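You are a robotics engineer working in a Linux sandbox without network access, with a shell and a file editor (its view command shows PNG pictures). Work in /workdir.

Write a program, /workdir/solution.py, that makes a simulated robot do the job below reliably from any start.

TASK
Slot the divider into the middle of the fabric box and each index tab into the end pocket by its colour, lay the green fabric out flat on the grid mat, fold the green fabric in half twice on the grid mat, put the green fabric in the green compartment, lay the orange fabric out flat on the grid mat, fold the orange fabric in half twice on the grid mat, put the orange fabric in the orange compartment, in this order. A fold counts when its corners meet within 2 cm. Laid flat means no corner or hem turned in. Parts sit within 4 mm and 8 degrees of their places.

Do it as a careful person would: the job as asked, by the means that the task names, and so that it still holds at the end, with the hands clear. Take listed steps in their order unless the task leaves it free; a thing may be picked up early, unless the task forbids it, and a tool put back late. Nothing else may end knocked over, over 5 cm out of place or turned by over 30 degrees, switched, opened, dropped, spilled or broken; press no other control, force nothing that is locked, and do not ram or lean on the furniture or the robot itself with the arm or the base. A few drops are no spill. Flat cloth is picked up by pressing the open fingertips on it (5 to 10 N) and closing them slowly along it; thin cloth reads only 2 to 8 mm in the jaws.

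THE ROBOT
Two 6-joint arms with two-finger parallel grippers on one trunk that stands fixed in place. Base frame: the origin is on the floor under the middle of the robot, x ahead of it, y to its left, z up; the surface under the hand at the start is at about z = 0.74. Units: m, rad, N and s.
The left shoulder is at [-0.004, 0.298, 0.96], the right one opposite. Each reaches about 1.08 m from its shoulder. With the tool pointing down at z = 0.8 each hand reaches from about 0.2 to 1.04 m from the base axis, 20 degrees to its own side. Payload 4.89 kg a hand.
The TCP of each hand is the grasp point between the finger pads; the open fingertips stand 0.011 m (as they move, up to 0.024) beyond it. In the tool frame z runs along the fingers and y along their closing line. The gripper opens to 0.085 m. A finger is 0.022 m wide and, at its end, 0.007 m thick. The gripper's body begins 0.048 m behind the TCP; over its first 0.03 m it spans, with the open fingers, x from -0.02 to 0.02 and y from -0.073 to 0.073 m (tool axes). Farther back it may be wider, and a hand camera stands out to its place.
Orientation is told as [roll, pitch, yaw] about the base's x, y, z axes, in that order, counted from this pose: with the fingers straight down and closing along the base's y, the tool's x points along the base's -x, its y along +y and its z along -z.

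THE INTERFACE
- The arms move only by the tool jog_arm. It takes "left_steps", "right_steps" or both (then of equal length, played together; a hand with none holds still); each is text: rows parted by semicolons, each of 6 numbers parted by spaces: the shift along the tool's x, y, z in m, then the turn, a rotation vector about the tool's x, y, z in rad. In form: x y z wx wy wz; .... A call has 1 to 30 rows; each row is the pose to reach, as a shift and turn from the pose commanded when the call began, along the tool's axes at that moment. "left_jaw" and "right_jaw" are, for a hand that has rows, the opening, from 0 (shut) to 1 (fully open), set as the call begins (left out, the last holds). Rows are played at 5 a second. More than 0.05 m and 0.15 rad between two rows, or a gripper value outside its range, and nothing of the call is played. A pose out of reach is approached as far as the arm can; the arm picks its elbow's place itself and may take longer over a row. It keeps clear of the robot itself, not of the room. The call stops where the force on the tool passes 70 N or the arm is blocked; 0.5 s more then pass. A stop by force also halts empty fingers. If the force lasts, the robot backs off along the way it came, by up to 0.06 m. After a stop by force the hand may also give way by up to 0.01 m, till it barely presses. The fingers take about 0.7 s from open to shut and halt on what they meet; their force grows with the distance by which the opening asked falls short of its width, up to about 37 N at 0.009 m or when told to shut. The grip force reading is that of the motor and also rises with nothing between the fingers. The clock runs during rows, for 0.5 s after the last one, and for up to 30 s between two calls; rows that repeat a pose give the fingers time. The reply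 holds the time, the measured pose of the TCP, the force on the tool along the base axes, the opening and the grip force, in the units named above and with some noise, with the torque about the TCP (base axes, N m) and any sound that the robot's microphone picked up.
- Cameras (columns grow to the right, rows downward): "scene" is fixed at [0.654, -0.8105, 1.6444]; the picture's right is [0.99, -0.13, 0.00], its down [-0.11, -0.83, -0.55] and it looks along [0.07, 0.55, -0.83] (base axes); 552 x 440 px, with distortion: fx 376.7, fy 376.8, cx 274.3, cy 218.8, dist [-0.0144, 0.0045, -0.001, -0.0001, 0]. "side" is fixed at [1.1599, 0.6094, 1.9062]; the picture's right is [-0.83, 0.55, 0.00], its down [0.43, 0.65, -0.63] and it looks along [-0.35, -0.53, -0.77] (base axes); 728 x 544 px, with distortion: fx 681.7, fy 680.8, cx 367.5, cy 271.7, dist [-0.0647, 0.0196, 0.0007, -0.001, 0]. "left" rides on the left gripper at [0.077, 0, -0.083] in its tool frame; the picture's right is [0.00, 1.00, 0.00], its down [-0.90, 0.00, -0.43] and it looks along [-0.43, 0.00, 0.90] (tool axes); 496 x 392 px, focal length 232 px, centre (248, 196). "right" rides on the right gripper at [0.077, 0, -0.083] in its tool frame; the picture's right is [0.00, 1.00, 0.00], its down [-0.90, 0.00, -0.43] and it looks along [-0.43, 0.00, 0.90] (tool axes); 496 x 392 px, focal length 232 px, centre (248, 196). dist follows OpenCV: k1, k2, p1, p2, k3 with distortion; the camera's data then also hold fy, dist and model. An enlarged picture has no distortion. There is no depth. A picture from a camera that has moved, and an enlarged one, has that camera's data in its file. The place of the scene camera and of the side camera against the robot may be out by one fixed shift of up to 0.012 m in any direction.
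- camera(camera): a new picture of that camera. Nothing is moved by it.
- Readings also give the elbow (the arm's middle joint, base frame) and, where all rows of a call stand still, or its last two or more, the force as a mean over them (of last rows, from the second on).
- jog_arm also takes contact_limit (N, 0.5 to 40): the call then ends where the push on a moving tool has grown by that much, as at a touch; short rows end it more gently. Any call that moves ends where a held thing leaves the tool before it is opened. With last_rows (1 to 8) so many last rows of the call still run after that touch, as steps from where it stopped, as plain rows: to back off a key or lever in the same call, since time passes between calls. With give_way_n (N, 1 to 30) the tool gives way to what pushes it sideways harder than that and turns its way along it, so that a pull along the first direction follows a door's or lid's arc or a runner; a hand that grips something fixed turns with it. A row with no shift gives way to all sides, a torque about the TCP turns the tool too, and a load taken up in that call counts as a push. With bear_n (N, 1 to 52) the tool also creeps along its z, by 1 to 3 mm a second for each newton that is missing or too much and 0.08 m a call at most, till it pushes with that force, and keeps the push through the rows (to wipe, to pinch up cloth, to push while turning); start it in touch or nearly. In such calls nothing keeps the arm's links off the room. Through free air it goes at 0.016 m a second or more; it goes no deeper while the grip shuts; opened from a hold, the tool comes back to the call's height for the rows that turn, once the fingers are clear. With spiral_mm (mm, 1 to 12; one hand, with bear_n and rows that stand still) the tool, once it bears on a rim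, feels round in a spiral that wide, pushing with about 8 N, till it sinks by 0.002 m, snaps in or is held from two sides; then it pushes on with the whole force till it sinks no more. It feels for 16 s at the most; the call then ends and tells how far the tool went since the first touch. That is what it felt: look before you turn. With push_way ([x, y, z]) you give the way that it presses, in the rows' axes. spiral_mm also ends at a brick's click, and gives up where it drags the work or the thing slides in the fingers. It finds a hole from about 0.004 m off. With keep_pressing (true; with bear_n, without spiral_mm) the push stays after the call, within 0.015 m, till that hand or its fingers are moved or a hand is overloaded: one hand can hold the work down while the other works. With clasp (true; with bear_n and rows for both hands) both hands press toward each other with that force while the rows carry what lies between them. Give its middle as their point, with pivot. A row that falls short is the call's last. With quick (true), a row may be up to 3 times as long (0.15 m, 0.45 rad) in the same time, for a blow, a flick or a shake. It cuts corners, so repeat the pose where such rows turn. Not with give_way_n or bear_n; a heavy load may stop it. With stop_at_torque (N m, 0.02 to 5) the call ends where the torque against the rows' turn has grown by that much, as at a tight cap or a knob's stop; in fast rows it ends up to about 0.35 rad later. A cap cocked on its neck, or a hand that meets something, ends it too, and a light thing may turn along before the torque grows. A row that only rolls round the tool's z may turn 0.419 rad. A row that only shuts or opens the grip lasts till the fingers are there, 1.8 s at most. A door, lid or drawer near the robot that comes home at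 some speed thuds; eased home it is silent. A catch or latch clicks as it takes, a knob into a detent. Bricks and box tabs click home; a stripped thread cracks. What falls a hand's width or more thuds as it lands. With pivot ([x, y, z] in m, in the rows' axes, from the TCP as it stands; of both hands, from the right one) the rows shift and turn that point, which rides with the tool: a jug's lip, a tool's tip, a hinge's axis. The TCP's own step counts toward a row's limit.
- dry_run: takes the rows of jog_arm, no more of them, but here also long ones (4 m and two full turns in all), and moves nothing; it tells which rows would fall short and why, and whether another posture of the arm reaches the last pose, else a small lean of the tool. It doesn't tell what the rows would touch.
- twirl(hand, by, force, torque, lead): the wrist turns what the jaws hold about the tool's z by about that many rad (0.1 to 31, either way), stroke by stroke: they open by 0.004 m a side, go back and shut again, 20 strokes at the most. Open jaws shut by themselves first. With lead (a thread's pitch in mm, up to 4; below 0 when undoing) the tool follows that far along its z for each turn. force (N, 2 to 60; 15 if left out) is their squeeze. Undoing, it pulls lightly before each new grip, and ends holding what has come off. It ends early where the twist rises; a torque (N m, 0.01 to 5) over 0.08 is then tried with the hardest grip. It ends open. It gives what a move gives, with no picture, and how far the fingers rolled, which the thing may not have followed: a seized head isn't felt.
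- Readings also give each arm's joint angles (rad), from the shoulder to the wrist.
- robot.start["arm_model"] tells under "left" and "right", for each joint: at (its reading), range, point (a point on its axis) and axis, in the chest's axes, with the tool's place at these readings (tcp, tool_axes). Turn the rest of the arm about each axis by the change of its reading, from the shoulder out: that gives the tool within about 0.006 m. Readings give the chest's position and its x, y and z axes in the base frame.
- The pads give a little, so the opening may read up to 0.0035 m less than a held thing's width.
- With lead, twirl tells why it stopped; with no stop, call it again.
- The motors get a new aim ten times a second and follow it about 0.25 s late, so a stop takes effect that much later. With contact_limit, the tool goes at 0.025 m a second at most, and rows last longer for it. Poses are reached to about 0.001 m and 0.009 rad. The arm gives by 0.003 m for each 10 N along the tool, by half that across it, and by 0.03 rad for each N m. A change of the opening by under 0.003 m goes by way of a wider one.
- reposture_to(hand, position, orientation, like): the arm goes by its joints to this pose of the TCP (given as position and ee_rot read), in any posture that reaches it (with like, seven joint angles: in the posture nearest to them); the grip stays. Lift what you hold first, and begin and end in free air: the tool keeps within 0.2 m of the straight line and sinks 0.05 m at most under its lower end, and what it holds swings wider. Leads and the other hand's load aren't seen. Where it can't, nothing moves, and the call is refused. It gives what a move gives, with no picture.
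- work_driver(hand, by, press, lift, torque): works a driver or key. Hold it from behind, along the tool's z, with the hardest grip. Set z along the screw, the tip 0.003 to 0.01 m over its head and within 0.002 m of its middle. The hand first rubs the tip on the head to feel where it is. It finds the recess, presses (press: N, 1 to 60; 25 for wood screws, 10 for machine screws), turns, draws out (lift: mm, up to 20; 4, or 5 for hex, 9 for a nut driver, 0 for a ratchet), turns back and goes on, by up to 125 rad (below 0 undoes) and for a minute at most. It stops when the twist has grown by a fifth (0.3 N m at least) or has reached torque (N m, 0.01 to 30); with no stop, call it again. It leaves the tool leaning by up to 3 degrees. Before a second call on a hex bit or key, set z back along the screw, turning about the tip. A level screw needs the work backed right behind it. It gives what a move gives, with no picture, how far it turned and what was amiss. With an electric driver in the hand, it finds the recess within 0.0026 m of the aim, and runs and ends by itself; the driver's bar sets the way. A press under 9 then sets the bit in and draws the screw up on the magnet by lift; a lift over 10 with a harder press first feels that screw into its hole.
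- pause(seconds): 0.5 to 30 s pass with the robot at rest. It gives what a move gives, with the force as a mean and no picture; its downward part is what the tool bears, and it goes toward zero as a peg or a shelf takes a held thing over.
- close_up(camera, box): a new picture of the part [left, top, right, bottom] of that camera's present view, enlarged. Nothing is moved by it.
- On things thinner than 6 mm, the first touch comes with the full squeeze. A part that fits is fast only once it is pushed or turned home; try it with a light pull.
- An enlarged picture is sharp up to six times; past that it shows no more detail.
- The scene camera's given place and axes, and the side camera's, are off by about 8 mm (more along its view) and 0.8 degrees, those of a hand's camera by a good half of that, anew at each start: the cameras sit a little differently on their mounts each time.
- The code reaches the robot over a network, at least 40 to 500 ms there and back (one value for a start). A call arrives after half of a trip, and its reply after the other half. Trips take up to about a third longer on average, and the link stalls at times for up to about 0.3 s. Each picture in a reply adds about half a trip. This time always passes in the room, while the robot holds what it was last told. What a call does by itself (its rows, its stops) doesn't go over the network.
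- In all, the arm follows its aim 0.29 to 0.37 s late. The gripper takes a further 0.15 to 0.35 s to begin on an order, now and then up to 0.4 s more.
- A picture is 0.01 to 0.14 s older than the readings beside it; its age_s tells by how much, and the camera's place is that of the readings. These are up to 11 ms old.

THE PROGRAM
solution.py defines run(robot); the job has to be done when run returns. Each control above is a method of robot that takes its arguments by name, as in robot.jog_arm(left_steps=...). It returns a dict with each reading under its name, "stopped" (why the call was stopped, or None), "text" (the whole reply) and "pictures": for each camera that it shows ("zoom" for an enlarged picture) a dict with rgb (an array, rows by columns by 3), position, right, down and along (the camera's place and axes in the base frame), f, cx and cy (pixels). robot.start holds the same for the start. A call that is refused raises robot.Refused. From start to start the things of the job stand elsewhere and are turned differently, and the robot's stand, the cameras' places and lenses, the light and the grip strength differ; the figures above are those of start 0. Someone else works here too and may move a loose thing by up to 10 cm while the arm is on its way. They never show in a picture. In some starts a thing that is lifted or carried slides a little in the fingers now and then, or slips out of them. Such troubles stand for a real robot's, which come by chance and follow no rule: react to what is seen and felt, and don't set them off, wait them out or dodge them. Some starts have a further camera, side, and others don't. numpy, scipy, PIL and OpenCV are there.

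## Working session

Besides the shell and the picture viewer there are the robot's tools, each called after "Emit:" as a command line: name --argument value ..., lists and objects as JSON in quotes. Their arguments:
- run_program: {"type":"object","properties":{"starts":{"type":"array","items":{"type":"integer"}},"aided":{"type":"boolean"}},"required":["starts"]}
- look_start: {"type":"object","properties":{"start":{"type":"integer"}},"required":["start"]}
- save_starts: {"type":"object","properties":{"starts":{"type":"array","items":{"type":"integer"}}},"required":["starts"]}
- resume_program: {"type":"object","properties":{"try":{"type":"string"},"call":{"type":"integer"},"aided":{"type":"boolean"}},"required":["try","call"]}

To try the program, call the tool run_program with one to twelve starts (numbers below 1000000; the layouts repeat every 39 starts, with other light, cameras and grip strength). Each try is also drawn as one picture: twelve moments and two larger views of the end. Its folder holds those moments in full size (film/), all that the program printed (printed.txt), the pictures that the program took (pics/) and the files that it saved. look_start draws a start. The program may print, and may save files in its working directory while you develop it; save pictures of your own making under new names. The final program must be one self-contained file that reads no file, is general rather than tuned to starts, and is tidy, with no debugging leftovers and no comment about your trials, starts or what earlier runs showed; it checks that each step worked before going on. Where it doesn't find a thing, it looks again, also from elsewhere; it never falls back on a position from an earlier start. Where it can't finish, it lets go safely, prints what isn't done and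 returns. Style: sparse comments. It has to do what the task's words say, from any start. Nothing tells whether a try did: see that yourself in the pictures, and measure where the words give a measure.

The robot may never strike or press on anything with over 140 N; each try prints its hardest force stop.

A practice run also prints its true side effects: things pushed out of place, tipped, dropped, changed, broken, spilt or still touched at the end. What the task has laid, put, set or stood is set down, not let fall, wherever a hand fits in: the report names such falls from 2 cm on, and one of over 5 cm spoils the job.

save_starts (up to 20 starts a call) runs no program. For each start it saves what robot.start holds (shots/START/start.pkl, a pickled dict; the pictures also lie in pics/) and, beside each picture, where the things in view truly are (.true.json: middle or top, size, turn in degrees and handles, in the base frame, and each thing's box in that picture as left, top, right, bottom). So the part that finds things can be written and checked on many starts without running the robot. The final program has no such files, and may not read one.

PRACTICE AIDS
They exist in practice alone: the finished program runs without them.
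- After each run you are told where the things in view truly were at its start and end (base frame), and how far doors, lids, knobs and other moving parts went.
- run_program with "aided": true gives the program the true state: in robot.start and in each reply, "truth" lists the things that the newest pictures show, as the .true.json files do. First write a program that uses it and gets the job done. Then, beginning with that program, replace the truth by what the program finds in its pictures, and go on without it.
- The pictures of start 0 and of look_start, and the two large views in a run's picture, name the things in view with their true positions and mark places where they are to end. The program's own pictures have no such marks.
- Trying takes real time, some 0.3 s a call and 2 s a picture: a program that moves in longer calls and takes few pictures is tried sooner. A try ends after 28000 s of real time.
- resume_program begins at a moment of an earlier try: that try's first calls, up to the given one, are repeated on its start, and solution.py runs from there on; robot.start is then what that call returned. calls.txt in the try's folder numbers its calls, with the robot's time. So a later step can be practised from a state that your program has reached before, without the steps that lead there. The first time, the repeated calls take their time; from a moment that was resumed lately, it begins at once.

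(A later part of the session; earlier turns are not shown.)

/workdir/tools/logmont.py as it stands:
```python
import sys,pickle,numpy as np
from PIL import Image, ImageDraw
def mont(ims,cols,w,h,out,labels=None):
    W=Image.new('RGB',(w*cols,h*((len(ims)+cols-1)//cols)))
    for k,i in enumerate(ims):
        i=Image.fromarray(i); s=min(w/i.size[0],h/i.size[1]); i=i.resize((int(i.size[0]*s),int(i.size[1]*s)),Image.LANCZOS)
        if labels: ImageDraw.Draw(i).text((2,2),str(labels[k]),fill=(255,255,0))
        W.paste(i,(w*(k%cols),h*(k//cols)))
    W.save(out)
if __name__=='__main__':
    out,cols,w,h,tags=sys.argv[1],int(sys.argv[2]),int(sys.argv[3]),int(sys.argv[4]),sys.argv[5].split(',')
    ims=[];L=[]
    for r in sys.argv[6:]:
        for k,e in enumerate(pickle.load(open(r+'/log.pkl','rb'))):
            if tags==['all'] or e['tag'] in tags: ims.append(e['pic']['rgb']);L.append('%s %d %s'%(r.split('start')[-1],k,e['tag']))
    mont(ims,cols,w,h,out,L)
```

Emit:
run_program --starts '[0,1,2,3,4,5,6,7,8,9,10,11]' --aided true

```text
start 0: the program ran to its end; ended at 271 s after 106 calls; force stops 0; side effects: none; picture: runs/011_start0/film.png
truly, at the start (base frame, m): divider middle [0.939, -0.334, 0.779], turned -118.0 degrees; green index tab middle [0.877, -0.357, 0.774], turned -118.0 degrees; orange index tab middle [0.924, -0.269, 0.774], turned -118.0 degrees; green fabric middle [0.62, -0.487, 0.755]; grid mat top [0.725, -0.226, 0.74], turned -99.0 degrees; green compartment top [0.719, 0.069, 0.746], turned -99.0 degrees; orange fabric middle [0.807, -0.548, 0.756]; orange compartment top [0.891, 0.042, 0.746], turned -99.0 degrees; fabric box middle [0.805, 0.055, 0.765], turned -99.0 degrees
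truly, at the end (base frame, m): divider middle [0.939, -0.334, 0.779], turned -118.0 degrees; green index tab middle [0.877, -0.357, 0.774], turned -118.0 degrees; orange index tab middle [0.924, -0.269, 0.774], turned -118.0 degrees; green fabric middle [0.768, -0.259, 0.746]; grid mat top [0.725, -0.226, 0.74], turned -99.0 degrees; green compartment top [0.719, 0.069, 0.746], turned -99.0 degrees; orange fabric middle [0.807, -0.548, 0.756]; orange compartment top [0.891, 0.042, 0.746], turned -99.0 degrees; divider block middle [0.92, -0.323, 0.75], turned -118.0 degrees; hat bobble middle [0.576, 0.332, 0.749], turned -99.0 degrees; doll bodice middle [0.655, 0.319, 0.758], turned -119.0 degrees; doll hat middle [0.743, 0.3, 0.748], turned -99.0 degrees; fabric box middle [0.805, 0.055, 0.765], turned -99.0 degrees; doll shoe middle [0.596, 0.419, 0.747], turned -129.0 degrees; striped doll stocking middle [0.677, 0.397, 0.758], turned -99.0 degrees

start 1: the program ran to its end; ended at 243 s after 107 calls; force stops 0; side effects: none; picture: runs/011_start1/film.png
truly, at the start (base frame, m): divider middle [0.97, -0.267, 0.779], turned -123.0 degrees; green index tab middle [0.906, -0.285, 0.774], turned -123.0 degrees; orange index tab middle [0.96, -0.201, 0.774], turned -123.0 degrees; green fabric middle [0.62, -0.487, 0.755]; grid mat top [0.725, -0.226, 0.74], turned -99.0 degrees; green compartment top [0.719, 0.069, 0.746], turned -99.0 degrees; orange fabric middle [0.807, -0.548, 0.756]; orange compartment top [0.891, 0.042, 0.746], turned -99.0 degrees; fabric box middle [0.805, 0.055, 0.765], turned -99.0 degrees; doll bodice middle [0.655, 0.319, 0.758], turned -119.0 degrees; hat bobble middle [0.576, 0.332, 0.749], turned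 -99.0 degrees; doll hat middle [0.743, 0.3, 0.748], turned -99.0 degrees
truly, at the end (base frame, m): divider middle [0.97, -0.267, 0.779], turned -123.0 degrees; green index tab middle [0.906, -0.285, 0.774], turned -123.0 degrees; orange index tab middle [0.96, -0.201, 0.774], turned -123.0 degrees; green fabric middle [0.62, -0.487, 0.755]; grid mat top [0.725, -0.226, 0.74], turned -99.0 degrees; green compartment top [0.719, 0.069, 0.746], turned -99.0 degrees; orange fabric middle [0.755, -0.213, 0.744]; orange compartment top [0.891, 0.042, 0.746], turned -99.0 degrees; divider block middle [0.951, -0.255, 0.75], turned -123.0 degrees; hat bobble middle [0.576, 0.332, 0.749], turned -99.0 degrees; doll bodice middle [0.655, 0.319, 0.758], turned -119.0 degrees; fabric box middle [0.805, 0.055, 0.765], turned -99.0 degrees; doll hat middle [0.743, 0.3, 0.748], turned -99.0 degrees; doll shoe middle [0.596, 0.419, 0.747], turned -129.0 degrees; striped doll stocking middle [0.677, 0.397, 0.758], turned -99.0 degrees

start 2: the program ran to its end; ended at 199 s after 97 calls; force stops 0; side effects: none; picture: runs/011_start2/film.png
truly, at the start (base frame, m): divider middle [1.008, -0.23, 0.779], turned -125.0 degrees; green index tab middle [0.943, -0.245, 0.774], turned -125.0 degrees; orange index tab middle [1.001, -0.164, 0.774], turned -125.0 degrees; green fabric middle [0.621, -0.487, 0.755]; grid mat top [0.725, -0.226, 0.74], turned -99.0 degrees; green compartment top [0.719, 0.069, 0.746], turned -99.0 degrees; orange fabric middle [0.807, -0.548, 0.756]; orange compartment top [0.891, 0.042, 0.746], turned -99.0 degrees; fabric box middle [0.805, 0.055, 0.765], turned -99.0 degrees; yellow doll t-shirt middle [0.694,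 -0.855, 0.761]; doll bodice middle [0.655, 0.319, 0.758], turned -119.0 degrees
truly, at the end (base frame, m): divider middle [1.008, -0.23, 0.779], turned -125.0 degrees; green index tab middle [0.943, -0.245, 0.774], turned -125.0 degrees; orange index tab middle [1.001, -0.164, 0.774], turned -125.0 degrees; green fabric middle [0.621, -0.487, 0.755]; grid mat top [0.725, -0.226, 0.74], turned -99.0 degrees; green compartment top [0.719, 0.069, 0.746], turned -99.0 degrees; orange fabric middle [0.78, -0.225, 0.747]; orange compartment top [0.891, 0.042, 0.746], turned -99.0 degrees; hat bobble middle [0.576, 0.332, 0.749], turned -99.0 degrees; doll bodice middle [0.655, 0.319, 0.758], turned -119.0 degrees; divider block middle [0.99, -0.217, 0.75], turned -125.0 degrees; fabric box middle [0.805, 0.055, 0.765], turned -99.0 degrees; doll hat middle [0.743, 0.3, 0.748], turned -99.0 degrees; doll shoe middle [0.596, 0.419, 0.747], turned -129.0 degrees; striped doll stocking middle [0.677, 0.397, 0.758], turned -99.0 degrees

start 3: the program ran to its end; ended at 221 s after 96 calls; force stops 0; side effects: none; picture: runs/011_start3/film.png
truly, at the start (base frame, m): divider middle [1.013, -0.217, 0.779], turned -123.0 degrees; green index tab middle [0.949, -0.235, 0.774], turned -123.0 degrees; orange index tab middle [1.003, -0.151, 0.774], turned -123.0 degrees; green fabric middle [0.621, -0.487, 0.755]; grid mat top [0.725, -0.226, 0.74], turned -99.0 degrees; green compartment top [0.719, 0.069, 0.746], turned -99.0 degrees; orange fabric middle [0.807, -0.548, 0.756]; orange compartment top [0.891, 0.042, 0.746], turned -99.0 degrees; fabric box middle [0.805, 0.055, 0.765], turned -99.0 degrees; doll bodice middle [0.655,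 0.319, 0.758], turned -119.0 degrees; doll hat middle [0.743, 0.3, 0.748], turned -99.0 degrees; hat bobble middle [0.576, 0.332, 0.749], turned -99.0 degrees; striped doll stocking middle [0.677, 0.397, 0.758], turned -99.0 degrees; doll flounce middle [0.761, 0.383, 0.747], turned -99.0 degrees; doll shoe middle [0.596, 0.419, 0.747], turned -129.0 degrees
truly, at the end (base frame, m): divider middle [1.013, -0.217, 0.779], turned -123.0 degrees; green index tab middle [0.949, -0.235, 0.774], turned -123.0 degrees; orange index tab middle [1.003, -0.151, 0.774], turned -123.0 degrees; green fabric middle [0.722, -0.194, 0.745]; grid mat top [0.725, -0.226, 0.74], turned -99.0 degrees; green compartment top [0.719, 0.069, 0.746], turned -99.0 degrees; orange fabric middle [0.807, -0.548, 0.756]; orange compartment top [0.891, 0.042, 0.746], turned -99.0 degrees; hat bobble middle [0.576, 0.332, 0.749], turned -99.0 degrees; doll bodice middle [0.655, 0.319, 0.758], turned -119.0 degrees; divider block middle [0.995, -0.205, 0.75], turned -123.0 degrees; doll hat middle [0.743, 0.3, 0.748], turned -99.0 degrees; fabric box middle [0.805, 0.055, 0.765], turned -99.0 degrees; doll shoe middle [0.596, 0.419, 0.747], turned -129.0 degrees; striped doll stocking middle [0.677, 0.397, 0.758], turned -99.0 degrees

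start 4: the program ran to its end; ended at 238 s after 89 calls; force stops 0; side effects: none; picture: runs/011_start4/film.png
truly, at the start (base frame, m): divider middle [0.938, -0.302, 0.779], turned -98.0 degrees; green index tab middle [0.887, -0.345, 0.774], turned -98.0 degrees; orange index tab middle [0.901, -0.246, 0.774], turned -98.0 degrees; green fabric middle [0.621, -0.487, 0.755]; grid mat top [0.725, -0.226, 0.74], turned -99.0 degrees; green compartment top [0.719, 0.069, 0.746], turned -99.0 degrees; orange fabric middle [0.807, -0.548, 0.756]; orange compartment top [0.891, 0.042, 0.746], turned -99.0 degrees; fabric box middle [0.805, 0.055, 0.765], turned -99.0 degrees; doll bodice middle [0.655, 0.319, 0.758], turned -119.0 degrees; hat bobble middle [0.576, 0.332, 0.749], turned -99.0 degrees; doll hat middle [0.743, 0.3, 0.748], turned -99.0 degrees
truly, at the end (base frame, m): divider middle [0.938, -0.302, 0.779], turned -98.0 degrees; green index tab middle [0.887, -0.345, 0.774], turned -98.0 degrees; orange index tab middle [0.901, -0.246, 0.774], turned -98.0 degrees; green fabric middle [0.621, -0.487, 0.755]; grid mat top [0.725, -0.226, 0.74], turned -99.0 degrees; green compartment top [0.719, 0.069, 0.746], turned -99.0 degrees; orange fabric middle [0.767, -0.244, 0.745]; orange compartment top [0.891, 0.042, 0.746], turned -99.0 degrees; divider block middle [0.916, -0.299, 0.75], turned -98.0 degrees; hat bobble middle [0.576, 0.332, 0.749], turned -99.0 degrees; doll bodice middle [0.655, 0.319, 0.758], turned -119.0 degrees; doll hat middle [0.743, 0.3, 0.748], turned -99.0 degrees; fabric box middle [0.805, 0.055, 0.765], turned -99.0 degrees; doll shoe middle [0.596, 0.419, 0.747], turned -129.0 degrees;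 striped doll stocking middle [0.677, 0.397, 0.758], turned -99.0 degrees

start 5: the program ran to its end; ended at 192 s after 96 calls; force stops 0; side effects: none; picture: runs/011_start5/film.png
truly, at the start (base frame, m): divider middle [0.961, -0.268, 0.779], turned -131.0 degrees; green index tab middle [0.895, -0.277, 0.774], turned -131.0 degrees; orange index tab middle [0.961, -0.201, 0.774], turned -131.0 degrees; green fabric middle [0.621, -0.487, 0.755]; grid mat top [0.725, -0.226, 0.74], turned -99.0 degrees; green compartment top [0.719, 0.069, 0.746], turned -99.0 degrees; orange fabric middle [0.807, -0.548, 0.756]; orange compartment top [0.891, 0.042, 0.746], turned -99.0 degrees; fabric box middle [0.805, 0.055, 0.765], turned -99.0 degrees
truly, at the end (base frame, m): divider middle [0.961, -0.268, 0.779], turned -131.0 degrees; green index tab middle [0.895, -0.277, 0.774], turned -131.0 degrees; orange index tab middle [0.961, -0.201, 0.774], turned -131.0 degrees; green fabric middle [0.621, -0.487, 0.755]; grid mat top [0.725, -0.226, 0.74], turned -99.0 degrees; green compartment top [0.719, 0.069, 0.746], turned -99.0 degrees; orange fabric middle [0.682, -0.313, 0.755]; orange compartment top [0.891, 0.042, 0.746], turned -99.0 degrees; divider block middle [0.945, -0.254, 0.75], turned -131.0 degrees; hat bobble middle [0.576, 0.332, 0.749], turned -99.0 degrees; doll bodice middle [0.655, 0.319, 0.758], turned -119.0 degrees; fabric box middle [0.805, 0.055, 0.765], turned -99.0 degrees; doll hat middle [0.743, 0.3, 0.748], turned -99.0 degrees; doll shoe middle [0.596, 0.419, 0.747], turned -129.0 degrees; striped doll stocking middle [0.677, 0.397, 0.758], turned -99.0 degrees

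start 6: the program ran to its end; ended at 208 s after 89 calls; force stops 1, the hardest at 70 N; side effects: none; picture: runs/011_start6/film.png
truly, at the start (base frame, m): divider middle [0.964, -0.304, 0.779], turned -101.0 degrees; green index tab middle [0.912, -0.344, 0.774], turned -101.0 degrees; orange index tab middle [0.93, -0.246, 0.774], turned -101.0 degrees; green fabric middle [0.621, -0.487, 0.755]; grid mat top [0.725, -0.226, 0.74], turned -99.0 degrees; green compartment top [0.719, 0.069, 0.746], turned -99.0 degrees; orange fabric middle [0.807, -0.548, 0.756]; orange compartment top [0.891, 0.042, 0.746], turned -99.0 degrees; fabric box middle [0.805, 0.055, 0.765], turned -99.0 degrees
truly, at the end (base frame, m): divider middle [0.964, -0.304, 0.779], turned -101.0 degrees; green index tab middle [0.912, -0.344, 0.774], turned -101.0 degrees; orange index tab middle [0.93, -0.246, 0.774], turned -101.0 degrees; green fabric middle [0.765, -0.216, 0.745]; grid mat top [0.725, -0.226, 0.74], turned -99.0 degrees; green compartment top [0.719, 0.069, 0.746], turned -99.0 degrees; orange fabric middle [0.807, -0.548, 0.756]; orange compartment top [0.891, 0.042, 0.746], turned -99.0 degrees; hat bobble middle [0.576, 0.332, 0.749], turned -99.0 degrees; divider block middle [0.942, -0.299, 0.75], turned -101.0 degrees; doll bodice middle [0.655, 0.319, 0.758], turned -119.0 degrees; doll hat middle [0.743, 0.3, 0.748], turned -99.0 degrees; fabric box middle [0.805, 0.055, 0.765], turned -99.0 degrees; doll shoe middle [0.596, 0.419, 0.747], turned -129.0 degrees; striped doll stocking middle [0.677, 0.397, 0.758], turned -99.0 degrees

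start 7: the program ran to its end; ended at 147 s after 63 calls; force stops 1, the hardest at 72 N; side effects: none; picture: runs/011_start7/film.png
truly, at the start (base frame, m): divider middle [0.964, -0.301, 0.779], turned -93.0 degrees; green index tab middle [0.918, -0.349, 0.774], turned -93.0 degrees; orange index tab middle [0.922, -0.249, 0.774], turned -93.0 degrees; green fabric middle [0.621, -0.487, 0.755]; grid mat top [0.725, -0.226, 0.74], turned -99.0 degrees; green compartment top [0.719, 0.069, 0.746], turned -99.0 degrees; orange fabric middle [0.807, -0.548, 0.756]; orange compartment top [0.891, 0.042, 0.746], turned -99.0 degrees; fabric box middle [0.805, 0.055, 0.765], turned -99.0 degrees; doll bodice middle [0.655, 0.319, 0.758], turned -119.0 degrees; hat bobble middle [0.576, 0.332, 0.749], turned -99.0 degrees
truly, at the end (base frame, m): divider middle [0.964, -0.301, 0.779], turned -93.0 degrees; green index tab middle [0.918, -0.349, 0.774], turned -93.0 degrees; orange index tab middle [0.922, -0.249, 0.774], turned -93.0 degrees; green fabric middle [0.621, -0.487, 0.755]; grid mat top [0.725, -0.226, 0.74], turned -99.0 degrees; green compartment top [0.719, 0.069, 0.746], turned -99.0 degrees; orange fabric middle [0.707, -0.196, 0.742]; orange compartment top [0.891, 0.042, 0.746], turned -99.0 degrees; fabric box middle [0.805, 0.055, 0.765], turned -99.0 degrees; divider block middle [0.942, -0.3, 0.75], turned -93.0 degrees; doll hat middle [0.743, 0.3, 0.748], turned -99.0 degrees; doll bodice middle [0.655, 0.319, 0.758], turned -119.0 degrees; hat bobble middle [0.576, 0.332, 0.749], turned -99.0 degrees; doll flounce middle [0.761, 0.383, 0.747], turned -99.0 degrees

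start 8: the program ran to its end; ended at 76 s after 33 calls; force stops 0; side effects: orange fabric on the floor; picture: runs/011_start8/film.png
truly, at the start (base frame, m): divider middle [0.99, -0.238, 0.779], turned -91.0 degrees; green index tab middle [0.946, -0.287, 0.774], turned -91.0 degrees; orange index tab middle [0.947, -0.187, 0.774], turned -91.0 degrees; green fabric middle [0.621, -0.487, 0.755]; grid mat top [0.725, -0.226, 0.74], turned -99.0 degrees; green compartment top [0.719, 0.069, 0.746], turned -99.0 degrees; orange fabric middle [0.807, -0.548, 0.756]; orange compartment top [0.891, 0.042, 0.746], turned -99.0 degrees; fabric box middle [0.805, 0.055, 0.765], turned -99.0 degrees; doll bodice middle [0.655, 0.319, 0.758], turned -119.0 degrees; doll hat middle [0.743, 0.3, 0.748], turned -99.0 degrees; hat bobble middle [0.576, 0.332, 0.749], turned -99.0 degrees; striped doll stocking middle [0.677, 0.397, 0.758], turned -99.0 degrees
truly, at the end (base frame, m): divider middle [0.99, -0.238, 0.779], turned -91.0 degrees; green index tab middle [0.946, -0.287, 0.774], turned -91.0 degrees; orange index tab middle [0.947, -0.187, 0.774], turned -91.0 degrees; green fabric middle [0.621, -0.487, 0.755]; grid mat top [0.725, -0.226, 0.74], turned -99.0 degrees; green compartment top [0.719, 0.069, 0.746], turned -99.0 degrees; orange fabric middle [0.572, -0.231, 0.004]; orange compartment top [0.891, 0.042, 0.746], turned -99.0 degrees; hat bobble middle [0.576, 0.332, 0.749], turned -99.0 degrees; divider block middle [0.968, -0.238, 0.75], turned -91.0 degrees; doll bodice middle [0.655, 0.319, 0.758], turned -119.0 degrees; fabric box middle [0.805, 0.055, 0.765], turned -99.0 degrees; doll hat middle [0.743, 0.3,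 0.748], turned -99.0 degrees; doll shoe middle [0.596, 0.419, 0.747], turned -129.0 degrees; striped doll stocking middle [0.677, 0.397, 0.758], turned -99.0 degrees

start 9: the program ran to its end; ended at 212 s after 101 calls; force stops 0; side effects: none; picture: runs/011_start9/film.png
truly, at the start (base frame, m): divider middle [0.961, -0.227, 0.779], turned -111.0 degrees; green index tab middle [0.902, -0.258, 0.774], turned -111.0 degrees; orange index tab middle [0.938, -0.165, 0.774], turned -111.0 degrees; green fabric middle [0.621, -0.487, 0.755]; grid mat top [0.725, -0.226, 0.74], turned -99.0 degrees; green compartment top [0.719, 0.069, 0.746], turned -99.0 degrees; orange fabric middle [0.807, -0.548, 0.756]; orange compartment top [0.891, 0.042, 0.746], turned -99.0 degrees; fabric box middle [0.805, 0.055, 0.765], turned -99.0 degrees; doll bodice middle [0.655, 0.319, 0.758], turned -119.0 degrees; doll hat middle [0.743, 0.3, 0.748], turned -99.0 degrees; hat bobble middle [0.576, 0.332, 0.749], turned -99.0 degrees; striped doll stocking middle [0.677, 0.397, 0.758], turned -99.0 degrees; doll flounce middle [0.761, 0.383, 0.747], turned -99.0 degrees; doll shoe middle [0.596, 0.419, 0.747], turned -129.0 degrees
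truly, at the end (base frame, m): divider middle [0.961, -0.227, 0.779], turned -111.0 degrees; green index tab middle [0.902, -0.258, 0.774], turned -111.0 degrees; orange index tab middle [0.938, -0.165, 0.774], turned -111.0 degrees; green fabric middle [0.779, -0.235, 0.747]; grid mat top [0.725, -0.226, 0.74], turned -99.0 degrees; green compartment top [0.719, 0.069, 0.746], turned -99.0 degrees; orange fabric middle [0.807, -0.548, 0.756]; orange compartment top [0.891, 0.042, 0.746], turned -99.0 degrees; divider block middle [0.941, -0.219, 0.75], turned -111.0 degrees; hat bobble middle [0.576, 0.332, 0.749], turned -99.0 degrees; doll bodice middle [0.655, 0.319, 0.758], turned -119.0 degrees; doll hat middle [0.743, 0.3, 0.748], turned -99.0 degrees; fabric box middle [0.805, 0.055, 0.765], turned -99.0 degrees; doll shoe middle [0.596, 0.419, 0.747], turned -129.0 degrees; striped doll stocking middle [0.677, 0.397, 0.758], turned -99.0 degrees

start 10: the program ran to its end; ended at 233 s after 107 calls; force stops 0; side effects: none; picture: runs/011_start10/film.png
truly, at the start (base frame, m): divider middle [0.974, -0.216, 0.779], turned -102.0 degrees; green index tab middle [0.921, -0.256, 0.774], turned -102.0 degrees; orange index tab middle [0.941, -0.158, 0.774], turned -102.0 degrees; green fabric middle [0.62, -0.487, 0.755]; grid mat top [0.725, -0.226, 0.74], turned -99.0 degrees; green compartment top [0.719, 0.069, 0.746], turned -99.0 degrees; orange fabric middle [0.807, -0.548, 0.756]; orange compartment top [0.891, 0.042, 0.746], turned -99.0 degrees; doll head middle [0.611, 0.523, 0.756], turned -69.0 degrees; doll shoe middle [0.596, 0.419, 0.747], turned -129.0 degrees; hat bobble middle [0.576, 0.332, 0.749],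 turned -99.0 degrees; doll shoe middle [0.629, 0.628, 0.747], turned -74.0 degrees; striped doll stocking middle [0.677, 0.397, 0.758], turned -99.0 degrees; doll bodice middle [0.655, 0.319, 0.758], turned -119.0 degrees; doll plinth middle [0.735, 0.504, 0.783], turned -99.0 degrees; striped doll stocking middle [0.713, 0.624, 0.758], turned -99.0 degrees
truly, at the end (base frame, m): divider middle [0.974, -0.216, 0.779], turned -102.0 degrees; green index tab middle [0.921, -0.256, 0.774], turned -102.0 degrees; orange index tab middle [0.941, -0.158, 0.774], turned -102.0 degrees; green fabric middle [0.62, -0.487, 0.755]; grid mat top [0.725, -0.226, 0.74], turned -99.0 degrees; green compartment top [0.719, 0.069, 0.746], turned -99.0 degrees; orange fabric middle [0.751, -0.205, 0.748]; orange compartment top [0.891, 0.042, 0.746], turned -99.0 degrees; hat bobble middle [0.576, 0.332, 0.749], turned -99.0 degrees; divider block middle [0.953, -0.212, 0.75], turned -102.0 degrees; doll bodice middle [0.655, 0.319, 0.758], turned -119.0 degrees; doll hat middle [0.743, 0.3, 0.748], turned -99.0 degrees; fabric box middle [0.805, 0.055, 0.765], turned -99.0 degrees; doll shoe middle [0.596, 0.419, 0.747], turned -129.0 degrees; striped doll stocking middle [0.677, 0.397, 0.758], turned -99.0 degrees

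start 11: the program ran to its end; ended at 232 s after 105 calls; force stops 0; side effects: none; picture: runs/011_start11/film.png
truly, at the start (base frame, m): divider middle [0.984, -0.234, 0.779], turned -124.0 degrees; green index tab middle [0.92, -0.252, 0.774], turned -124.0 degrees; orange index tab middle [0.976, -0.168, 0.774], turned -124.0 degrees; green fabric middle [0.62, -0.487, 0.755]; grid mat top [0.725, -0.226, 0.74], turned -99.0 degrees; green compartment top [0.719, 0.069, 0.746], turned -99.0 degrees; orange fabric middle [0.807, -0.548, 0.756]; orange compartment top [0.891, 0.042, 0.746], turned -99.0 degrees; fabric box middle [0.805, 0.055, 0.765], turned -99.0 degrees; doll bodice middle [0.655, 0.319, 0.758], turned -119.0 degrees; hat bobble middle [0.576, 0.332, 0.749], turned -99.0 degrees; doll hat middle [0.743, 0.3, 0.748], turned -99.0 degrees
truly, at the end (base frame, m): divider middle [0.984, -0.234, 0.779], turned -124.0 degrees; green index tab middle [0.92, -0.252, 0.774], turned -124.0 degrees; orange index tab middle [0.976, -0.168, 0.774], turned -124.0 degrees; green fabric middle [0.62, -0.487, 0.755]; grid mat top [0.725, -0.226, 0.74], turned -99.0 degrees; green compartment top [0.719, 0.069, 0.746], turned -99.0 degrees; orange fabric middle [0.767, -0.259, 0.748]; orange compartment top [0.891, 0.042, 0.746], turned -99.0 degrees; hat bobble middle [0.576, 0.332, 0.749], turned -99.0 degrees; divider block middle [0.966, -0.222, 0.75], turned -124.0 degrees; doll bodice middle [0.655, 0.319, 0.758], turned -119.0 degrees; doll hat middle [0.743, 0.3, 0.748], turned -99.0 degrees; fabric box middle [0.805, 0.055, 0.765], turned -99.0 degrees; doll shoe middle [0.596, 0.419, 0.747], turned -129.0 degrees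; striped doll stocking middle [0.677, 0.397, 0.758], turned -99.0 degrees
```

```bash
cd /workdir && cat > tools/brief.py <<'EOF'
import sys,re,glob
run=sys.argv[1]
for s in sys.argv[2:] or sorted((d.split('start')[-1] for d in glob.glob(f'/workdir/runs/{run}_start*')),key=int):
    t=open(f'/workdir/runs/{run}_start{s}/notes.txt').read()
    t=re.sub(r'np\.float64\(([^)]*)\)',r'\1',t); t=re.sub(r'(\d\.\d{3})\d+',r'\1',t.replace('cloth 0.0','cloth .0'))
    out=[]
    for l in t.split('\n'):
        m=re.match(r'\[(\d+) (\d+) \d+\] (.*)',l)
        if not m:
            if l.strip(): out.append(l.strip()[:150])
            continue
        x=m[3]
        if x.startswith('pinched'): x='P'+','.join('%s%.1f/%.0f'%(h[0],1000*float(w),float(g)) for h,w,g in re.findall(r"'(\w+)', ([-\d.e]+), ([-\d.e]+)",re.sub(r'np\.float64\(([^)]*)\)',r'\1',open(f'/workdir/runs/{run}_start{s}/notes.txt').read().split('[%s %s '%(m[1],m[2]))[1].split('\n')[0])))
        elif x.startswith('cloth'): x='\n  [%s] '%m[1]+x[6:11]+' '+' '.join('%s/%s'%c for c in re.findall(r'\] ([\d.]+) (\d+)',x))
        out.append(x[:130])
    print('==',s,' | '.join(out))
EOF
python3 tools/brief.py 011; python3 tools/logmont.py view/a.png 5 340 270 survey runs/011_start{0,3,6,9} ; python3 tools/logmont.py view/b.png 5 340 270 survey runs/011_start{1,2,4,5,10,11,7}
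```

```text
== 0 
  [9] .0159 0.84/1 | stretch_out | Pr1.7/37 | edge [-0.062  -0.207  0.    ] | tail 0.251 [(0.9, 0.0)] | Pl1.6/37 | taut 0.263 0.060 2.706 stopped in row 17 (right hand): the force on the tool changed by as much as was asked; the commanded pose n | 
  [34] .0292 0.51/1 0.42/14 0.23/8 | stretch_out | Pr2.2/36 | edge [-0.023 -0.007  0.    ] | tail 0.171 [] | Pl1.8/37 | taut 0.145 0.013 1.549 stopped in row 6 (right hand): the force on the tool changed by as much as was asked; the commanded pose no | 
  [58] .0233 0.46/4 0.24/2 | stretch_out | Pr1.9/11 | edge [0.085 0.015 0.    ] | tail 0.261 [] | Pl1.3/37 | taut 0.264 0.048 1.932 stopped in row 15 (right hand): the force on the tool changed by as much as was asked; the commanded pose n | 
  [83] .0359 0.78/11 0.11/0 | stretch_out | Pr2.0/36 | edge [-0.014 -0.106  0.    ] | tail 0.253 [] | Pl1.7/36 | taut 0.269 0.051 1.626 stopped in row 15 (right hand): the force on the tool changed by as much as was asked; the commanded pose n | 
  [107] .0340 0.73/5 0.68/1
== 1 
  [9] .0179 0.65/2 | stretch_out | Pr1.8/37 | edge [ 0.095 -0.382  0.    ] | tail 0.186 [(0.77, 0.004)] | Pl1.9/38 | taut 0.196 0.060 2.161 stopped in row 18 (right hand): the force on the tool changed by as much as was asked; the commanded pose n | 
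  [34] .0248 0.89/1 0.68/6 0.59/2 | stretch_out | Pr1.3/38 | edge [0.003 0.048 0.    ] | tail 0.170 [(0.41, 0.001)] | Pl1.5/38 | taut 0.202 0.076 2.424 stopped in row 22 (right hand): the force on the tool changed by as much as was asked; the commanded pose n | 
  [59] .0212 0.95/1 0.57/0 0.13/1 | stretch_out | Pr1.8/4 | edge [-0.007 -0.061  0.    ] | tail 0.193 [(0.5, 0.0)] | Pl1.4/38 | taut 0.207 0.061 -0.069 stopped in row 17 (right hand): the force on the tool changed by as much as was asked; the commanded pose  | 
  [83] .0268 0.73/15 0.44/8 | stretch_out | Pr1.8/38 | edge [-0.021  0.073   0.    ] | tail 0.244 [(0.5, 0.0)] | Pl1.9/7 | taut 0.226 0.042 0.837 stopped in row 13 (right hand): the force on the tool changed by as much as was asked; the commanded pose n | 
  [108] .0422 0.97/0 0.93/0 0.93/1 0.31/0
== 2 
  [9] .0180 0.69/2 | stretch_out | Pr1.6/29 | edge [ 0.092  -0.384  0.    ] | tail 0.250 [(0.87, 0.0)] | Pl1.8/29 | taut 0.250 0.045 1.882 stopped in row 14 (right hand): the force on the tool changed by as much as was asked; the commanded pose n | the way with the orange fabric is out of reach | 
  [34] .0118  | stretch_out | Pr1.8/29 | edge [-0.140 -0.035  0.    ] | tail 0.174 [(0.5, 0.005)] | tail 0.175 [(0.53, 0.004)] | tail 0.175 [(0.53, 0.005)] | the orange fabric is out of reach | 
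  [53] .0149 0.31/2 0.19/2 | stretch_out | Pr2.4/12 | edge [-0.009 -0.022  0.    ] | tail 0.184 [(0.66, 0.003)] | tail 0.184 [(0.59, 0.003)] | tail 0.185 [(0.58, 0.003)] | the orange fabric is out of reach | 
  [73] .0149 0.26/2 | stretch_out | Pr1.7/28 | edge [-0.031 -0.004  0.    ] | tail 0.216 [(0.73, 0.001), (0.41, 0.008)] | Pl1.8/29 | taut 0.244 0.064 1.151 stopped in row 19 (right hand): the force on the tool changed by as much as was asked; the commanded pose n | 
  [98] .0279 0.90/1 0.37/4 0.33/1
== 3 
  [9] .0161 0.92/0 0.70/4 0.53/0 | stretch_out | Pr1.6/31 | edge [-0.058 -0.208  0.    ] | tail 0.249 [(0.56, 0.001)] | Pl1.9/30 | taut 0.228 0.025 1.556 stopped in row 9 (right hand): the force on the tool changed by as much as was asked; the commanded pose no | 
  [34] .0253 0.81/2 0.67/3 0.38/1 | stretch_out | Pr1.7/3 | edge [-0.008 -0.040  0.    ] | tail 0.224 [(0.72, 0.002), (0.48, 0.006)] | Pl0.2/0 | tail 0.233 [(0.87, 0.001)] | Pl1.6/31 | taut 0.278 0.087 2.499 stopped in row 24 (right hand): the force on the tool changed by as much as was asked; the commanded pose n | 
  [65] .0339 0.94/1 0.63/5 0.14/1 | lay_out | Pl1.7/31,r1.9/4 | taut 0.207 0.029 0.537 stopped in row 10 (right hand): the force on the tool changed by as much as was asked; the commanded pose n | 
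  [81] .0498 0.90/0 0.83/0 0.81/0 0.78/4 | lay_out | Pl1.6/31,r1.6/30 | taut 0.145 0.014 1.497 stopped in row 6 (right hand): the force on the tool changed by as much as was asked; the commanded pose no | 
  [97] .0467 0.87/0 0.85/0 0.64/6
== 4 
  [9] .0176 0.65/2 | stretch_out | Pr1.6/22 | edge [ 0.093 -0.381  0.    ] | tail 0.203 [(0.79, 0.003)] | Pl1.7/22 | taut 0.179 0.024 1.479 stopped in row 8 (right hand): the force on the tool changed by as much as was asked; the commanded pose no | 
  [34] .0269 0.95/1 0.82/4 0.53/1 0.30/0 | lay_out | Pl2.0/5,r2.4/6 | taut 0.208 0.042 1.538 stopped in row 12 (right hand): the force on the tool changed by as much as was asked; the commanded pose n | 
  [50] .0271 0.69/0 0.57/12 | lay_out | Pr2.3/6,l2.2/22 | taut 0.214 0.034 0.546 stopped in row 11 (right hand): the force on the tool changed by as much as was asked; the commanded pose n | 
  [66] .0426 0.94/0 0.54/8 0.16/1 | stretch_out | Pr1.3/22 | edge [0.056 0.022 0.    ] | tail 0.259 [(0.7, 0.003)] | Pl2.0/22 | taut 0.280 0.064 1.783 stopped in row 18 (right hand): the force on the tool changed by as much as was asked; the commanded pose n | 
  [90] .0269 
== 5 
  [9] .0178 0.66/1 | stretch_out | Pr1.3/38 | edge [ 0.087 -0.385  0.    ] | tail 0.200 [(0.66, 0.005)] | Pl1.7/34 | taut 0.214 0.057 1.770 stopped in row 17 (right hand): the force on the tool changed by as much as was asked; the commanded pose n | 
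  [34] .0218 0.35/2 0.10/7 | stretch_out | Pr2.5/8 | edge [ 0.112 -0.035  0.    ] | tail 0.228 [(0.44, 0.004)] | Pl3.3/38 | taut 0.205 0.036 0.778 stopped in row 11 (right hand): the force on the tool changed by as much as was asked; the commanded pose n | 
  [58] .0244 0.62/0 0.32/0 | stretch_out | Pr1.6/35 | edge [0.073 0.059 0.    ] | tail 0.143 [] | tail 0.143 [] | tail 0.144 [] | the orange fabric is out of reach | 
  [77] .0175 0.15/0 | stretch_out | Pr1.9/38 | edge [-0.061 -0.049  0.    ] | tail 0.185 [] | tail 0.186 [] | tail 0.186 [] | the orange fabric is out of reach | 
  [97] .0128 0.48/5
== 6 
  [9] .0159 0.91/0 0.66/4 | stretch_out | Pr1.5/41 | edge [-0.059  -0.209  0.    ] | tail 0.262 [(0.57, 0.002)] | Pl1.5/40 | taut 0.289 0.068 2.009 stopped in row 20 (right hand): the force on the tool changed by as much as was asked; the commanded pose n | 
  [34] .0278 0.87/4 0.79/2 0.66/0 0.60/5 | lay_out | Pr1.5/41,l2.2/4 | taut 0.216 0.029 1.401 stopped in row 10 (right hand): the force on the tool changed by as much as was asked; the commanded pose n | 
  [50] .0464 0.93/0 0.91/0 0.90/2 0.87/0 | lay_out | Pr1.5/40,l3.0/5 | taut 0.153 0.017 1.693 stopped in row 7 (right hand): the force on the tool changed by as much as was asked; the commanded pose no | 
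  [66] .0382 0.94/0 0.92/0 0.47/0 0.35/3 | stretch_out | Pr1.8/41 | edge [-0.062 -0.083  0.    ] | tail 0.251 [(0.59, 0.002)] | OFF left 0.023 0.004 stopped in row 2 (left hand): the force on the tool passed its limit at 70 N (the readings are from after the | P | taut 0.254 0.044 1.527 stopped in row 13 (right hand): the force on the tool changed by as much as was asked; the commanded pose n | 
  [90] .0310 0.93/3 0.24/1
== 7 
  [9] .0179 0.63/2 | stretch_out | Pr0.0/25 | the orange fabric is not in the fingers | 
  [16] .0184 0.33/0 0.18/0 | stretch_out | Pr1.3/32 | edge [ 0.086 -0.426  0.    ] | tail 0.272 [(0.67, 0.002)] | Pl1.5/32 | taut 0.288 0.053 2.531 stopped in row 16 (right hand): the force on the tool changed by as much as was asked; the commanded pose n | 
  [41] .0370 0.92/1 0.83/15 0.34/1 | lay_out | Pr2.0/12,l1.4/32 | taut 0.193 0.031 1.514 stopped in row 10 (right hand): the force on the tool changed by as much as was asked; the commanded pose n | 
  [57] .0509 0.96/0 0.93/3 0.86/0 0.66/9 | lay_out | OFF left 0.061 0.430 None | OFF right 0.038 0.024 None | OFF left 0.091 0.396 None | OFF right 0.082 0.024 None | Pl0.2/26,r0.1/24 | the orange fabric is not in the fingers | OFF right 0.198 0.281 stopped in row 9 (left hand): the force on the tool passed its limit at 72 N (the readings are from after th | OFF left 0.279 1.744 stopped in row 9 (left hand): the force on the tool passed its limit at 72 N (the readings are from after the | 
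  [64] .0502 0.93/0 0.90/0 0.71/10 0.69/0
== 8 
  [9] .0178 0.65/2 | stretch_out | Pr1.8/34 | edge [ 0.092 -0.384  0.    ] | tail 0.227 [(0.95, 0.001), (0.4, 0.006)] | Pl1.4/32 | taut 0.245 0.062 2.094 stopped in row 18 (right hand): the force on the tool changed by as much as was asked; the commanded pose n | the way with the orange fabric is out of reach | Traceback (most recent call last): | File "solution.py", line 1098, in run | try: chain(robot) | ~~~~~^^^^^^^ | File "solution.py", line 1083, in chain | cloth=f.spread(np.array([.62,-.47,.74] if col=='green' else [.79,-.56,.74]),tries=4) | File "solution.py", line 961, in spread | cloth = self.survey(cloth.middle if not self.moved else None) | File "solution.py", line 728, in survey | return Cloth(view, self.colour, near + 0.002 * UP, free=self.cell.free) | File "solution.py", line 565, in __init__ | raise Trouble('the %s fabric is not in view' % colour) | <run_path>.Trouble: the orange fabric is not in view
== 9 
  [9] .0158 0.91/0 | stretch_out | Pr1.7/31 | edge [-0.115 -0.195  0.    ] | tail 0.255 [(0.56, 0.012)] | Pl1.1/32 | taut 0.241 0.034 1.432 stopped in row 11 (right hand): the force on the tool changed by as much as was asked; the commanded pose n | the way with the green fabric is out of reach | 
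  [34] .0172 0.76/1 0.24/3 | stretch_out | Pr1.5/32 | edge [-0.125  0.028   0.    ] | tail 0.164 [] | tail 0.164 [(0.4, 0.003)] | tail 0.164 [] | the green fabric is out of reach | 
  [53] .0157 0.79/5 0.32/6 0.23/12 | stretch_out | Pr1.9/32 | edge [-0.033 -0.035  0.    ] | tail 0.197 [(0.87, 0.0), (0.62, 0.001)] | Pl1.5/28 | taut 0.201 0.038 1.421 stopped in row 12 (right hand): the force on the tool changed by as much as was asked; the commanded pose n | 
  [78] .0186  | stretch_out | Pr3.3/6 | edge [0.010 0.026 0.    ] | tail 0.165 [] | Pl1.4/32 | taut 0.208 0.079 1.761 stopped in row 22 (right hand): the force on the tool changed by as much as was asked; the commanded pose n | 
  [102] .0208 0.59/0
== 10 
  [9] .0179 0.70/1 | stretch_out | Pr1.6/9 | edge [ 0.090 -0.383  0.    ] | tail 0.225 [(0.95, 0.001)] | Pl1.3/38 | taut 0.233 0.048 1.464 stopped in row 14 (right hand): the force on the tool changed by as much as was asked; the commanded pose n | 
  [34] .0286 0.95/1 0.93/2 0.93/4 0.70/1 0.49/6 0.25/8 | stretch_out | Pr1.6/37 | edge [ 0.021 -0.085  0.    ] | tail 0.259 [(0.92, 0.0), (0.52, 0.002)] | Pl1.3/38 | taut 0.258 0.042 0.457 stopped in row 13 (right hand): the force on the tool changed by as much as was asked; the commanded pose n | the way with the orange fabric is out of reach | 
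  [58] .0204 0.37/0 | stretch_out | Pr2.0/38 | edge [-0.130  0.119  0.    ] | tail 0.266 [(0.95, 0.002)] | Pl1.8/8 | taut 0.278 0.056 1.633 stopped in row 16 (right hand): the force on the tool changed by as much as was asked; the commanded pose n | the way with the orange fabric is out of reach | 
  [83] .0227  | stretch_out | Pr2.0/5 | edge [-0.123  0.065  0.    ] | tail 0.230 [] | Pl1.9/38 | taut 0.202 0.016 1.725 stopped in row 6 (right hand): the force on the tool changed by as much as was asked; the commanded pose no | 
  [108] .0254 0.78/7 0.72/4 0.16/4
== 11 
  [9] .0177 0.66/1 | stretch_out | Pr1.7/38 | edge [ 0.093 -0.381  0.    ] | tail 0.233 [(0.94, 0.002)] | Pl1.6/39 | taut 0.245 0.060 1.448 stopped in row 18 (right hand): the force on the tool changed by as much as was asked; the commanded pose n | 
  [34] .0287 0.94/4 | stretch_out | Pr1.5/37 | edge [ 0.008 -0.108  0.    ] | tail 0.287 [(0.64, 0.001)] | Pl1.6/39 | taut 0.302 0.060 1.740 stopped in row 17 (right hand): the force on the tool changed by as much as was asked; the commanded pose n | the way with the orange fabric is out of reach | 
  [58] .0141 0.76/1 0.66/2 | stretch_out | Pr1.6/37 | edge [-0.143 -0.142  0.    ] | tail 0.292 [] | Pl1.6/39 | taut 0.309 0.050 2.186 stopped in row 15 (right hand): the force on the tool changed by as much as was asked; the commanded pose n | 
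  [82] .0196 0.84/1 | stretch_out | Pr4.7/5 | edge [-0.004 -0.027  0.    ] | tail 0.159 [] | Pl1.5/39 | taut 0.175 0.053 1.267 stopped in row 16 (right hand): the force on the tool changed by as much as was asked; the commanded pose n | 
  [106] .0152 0.48/3 0.44/0
```

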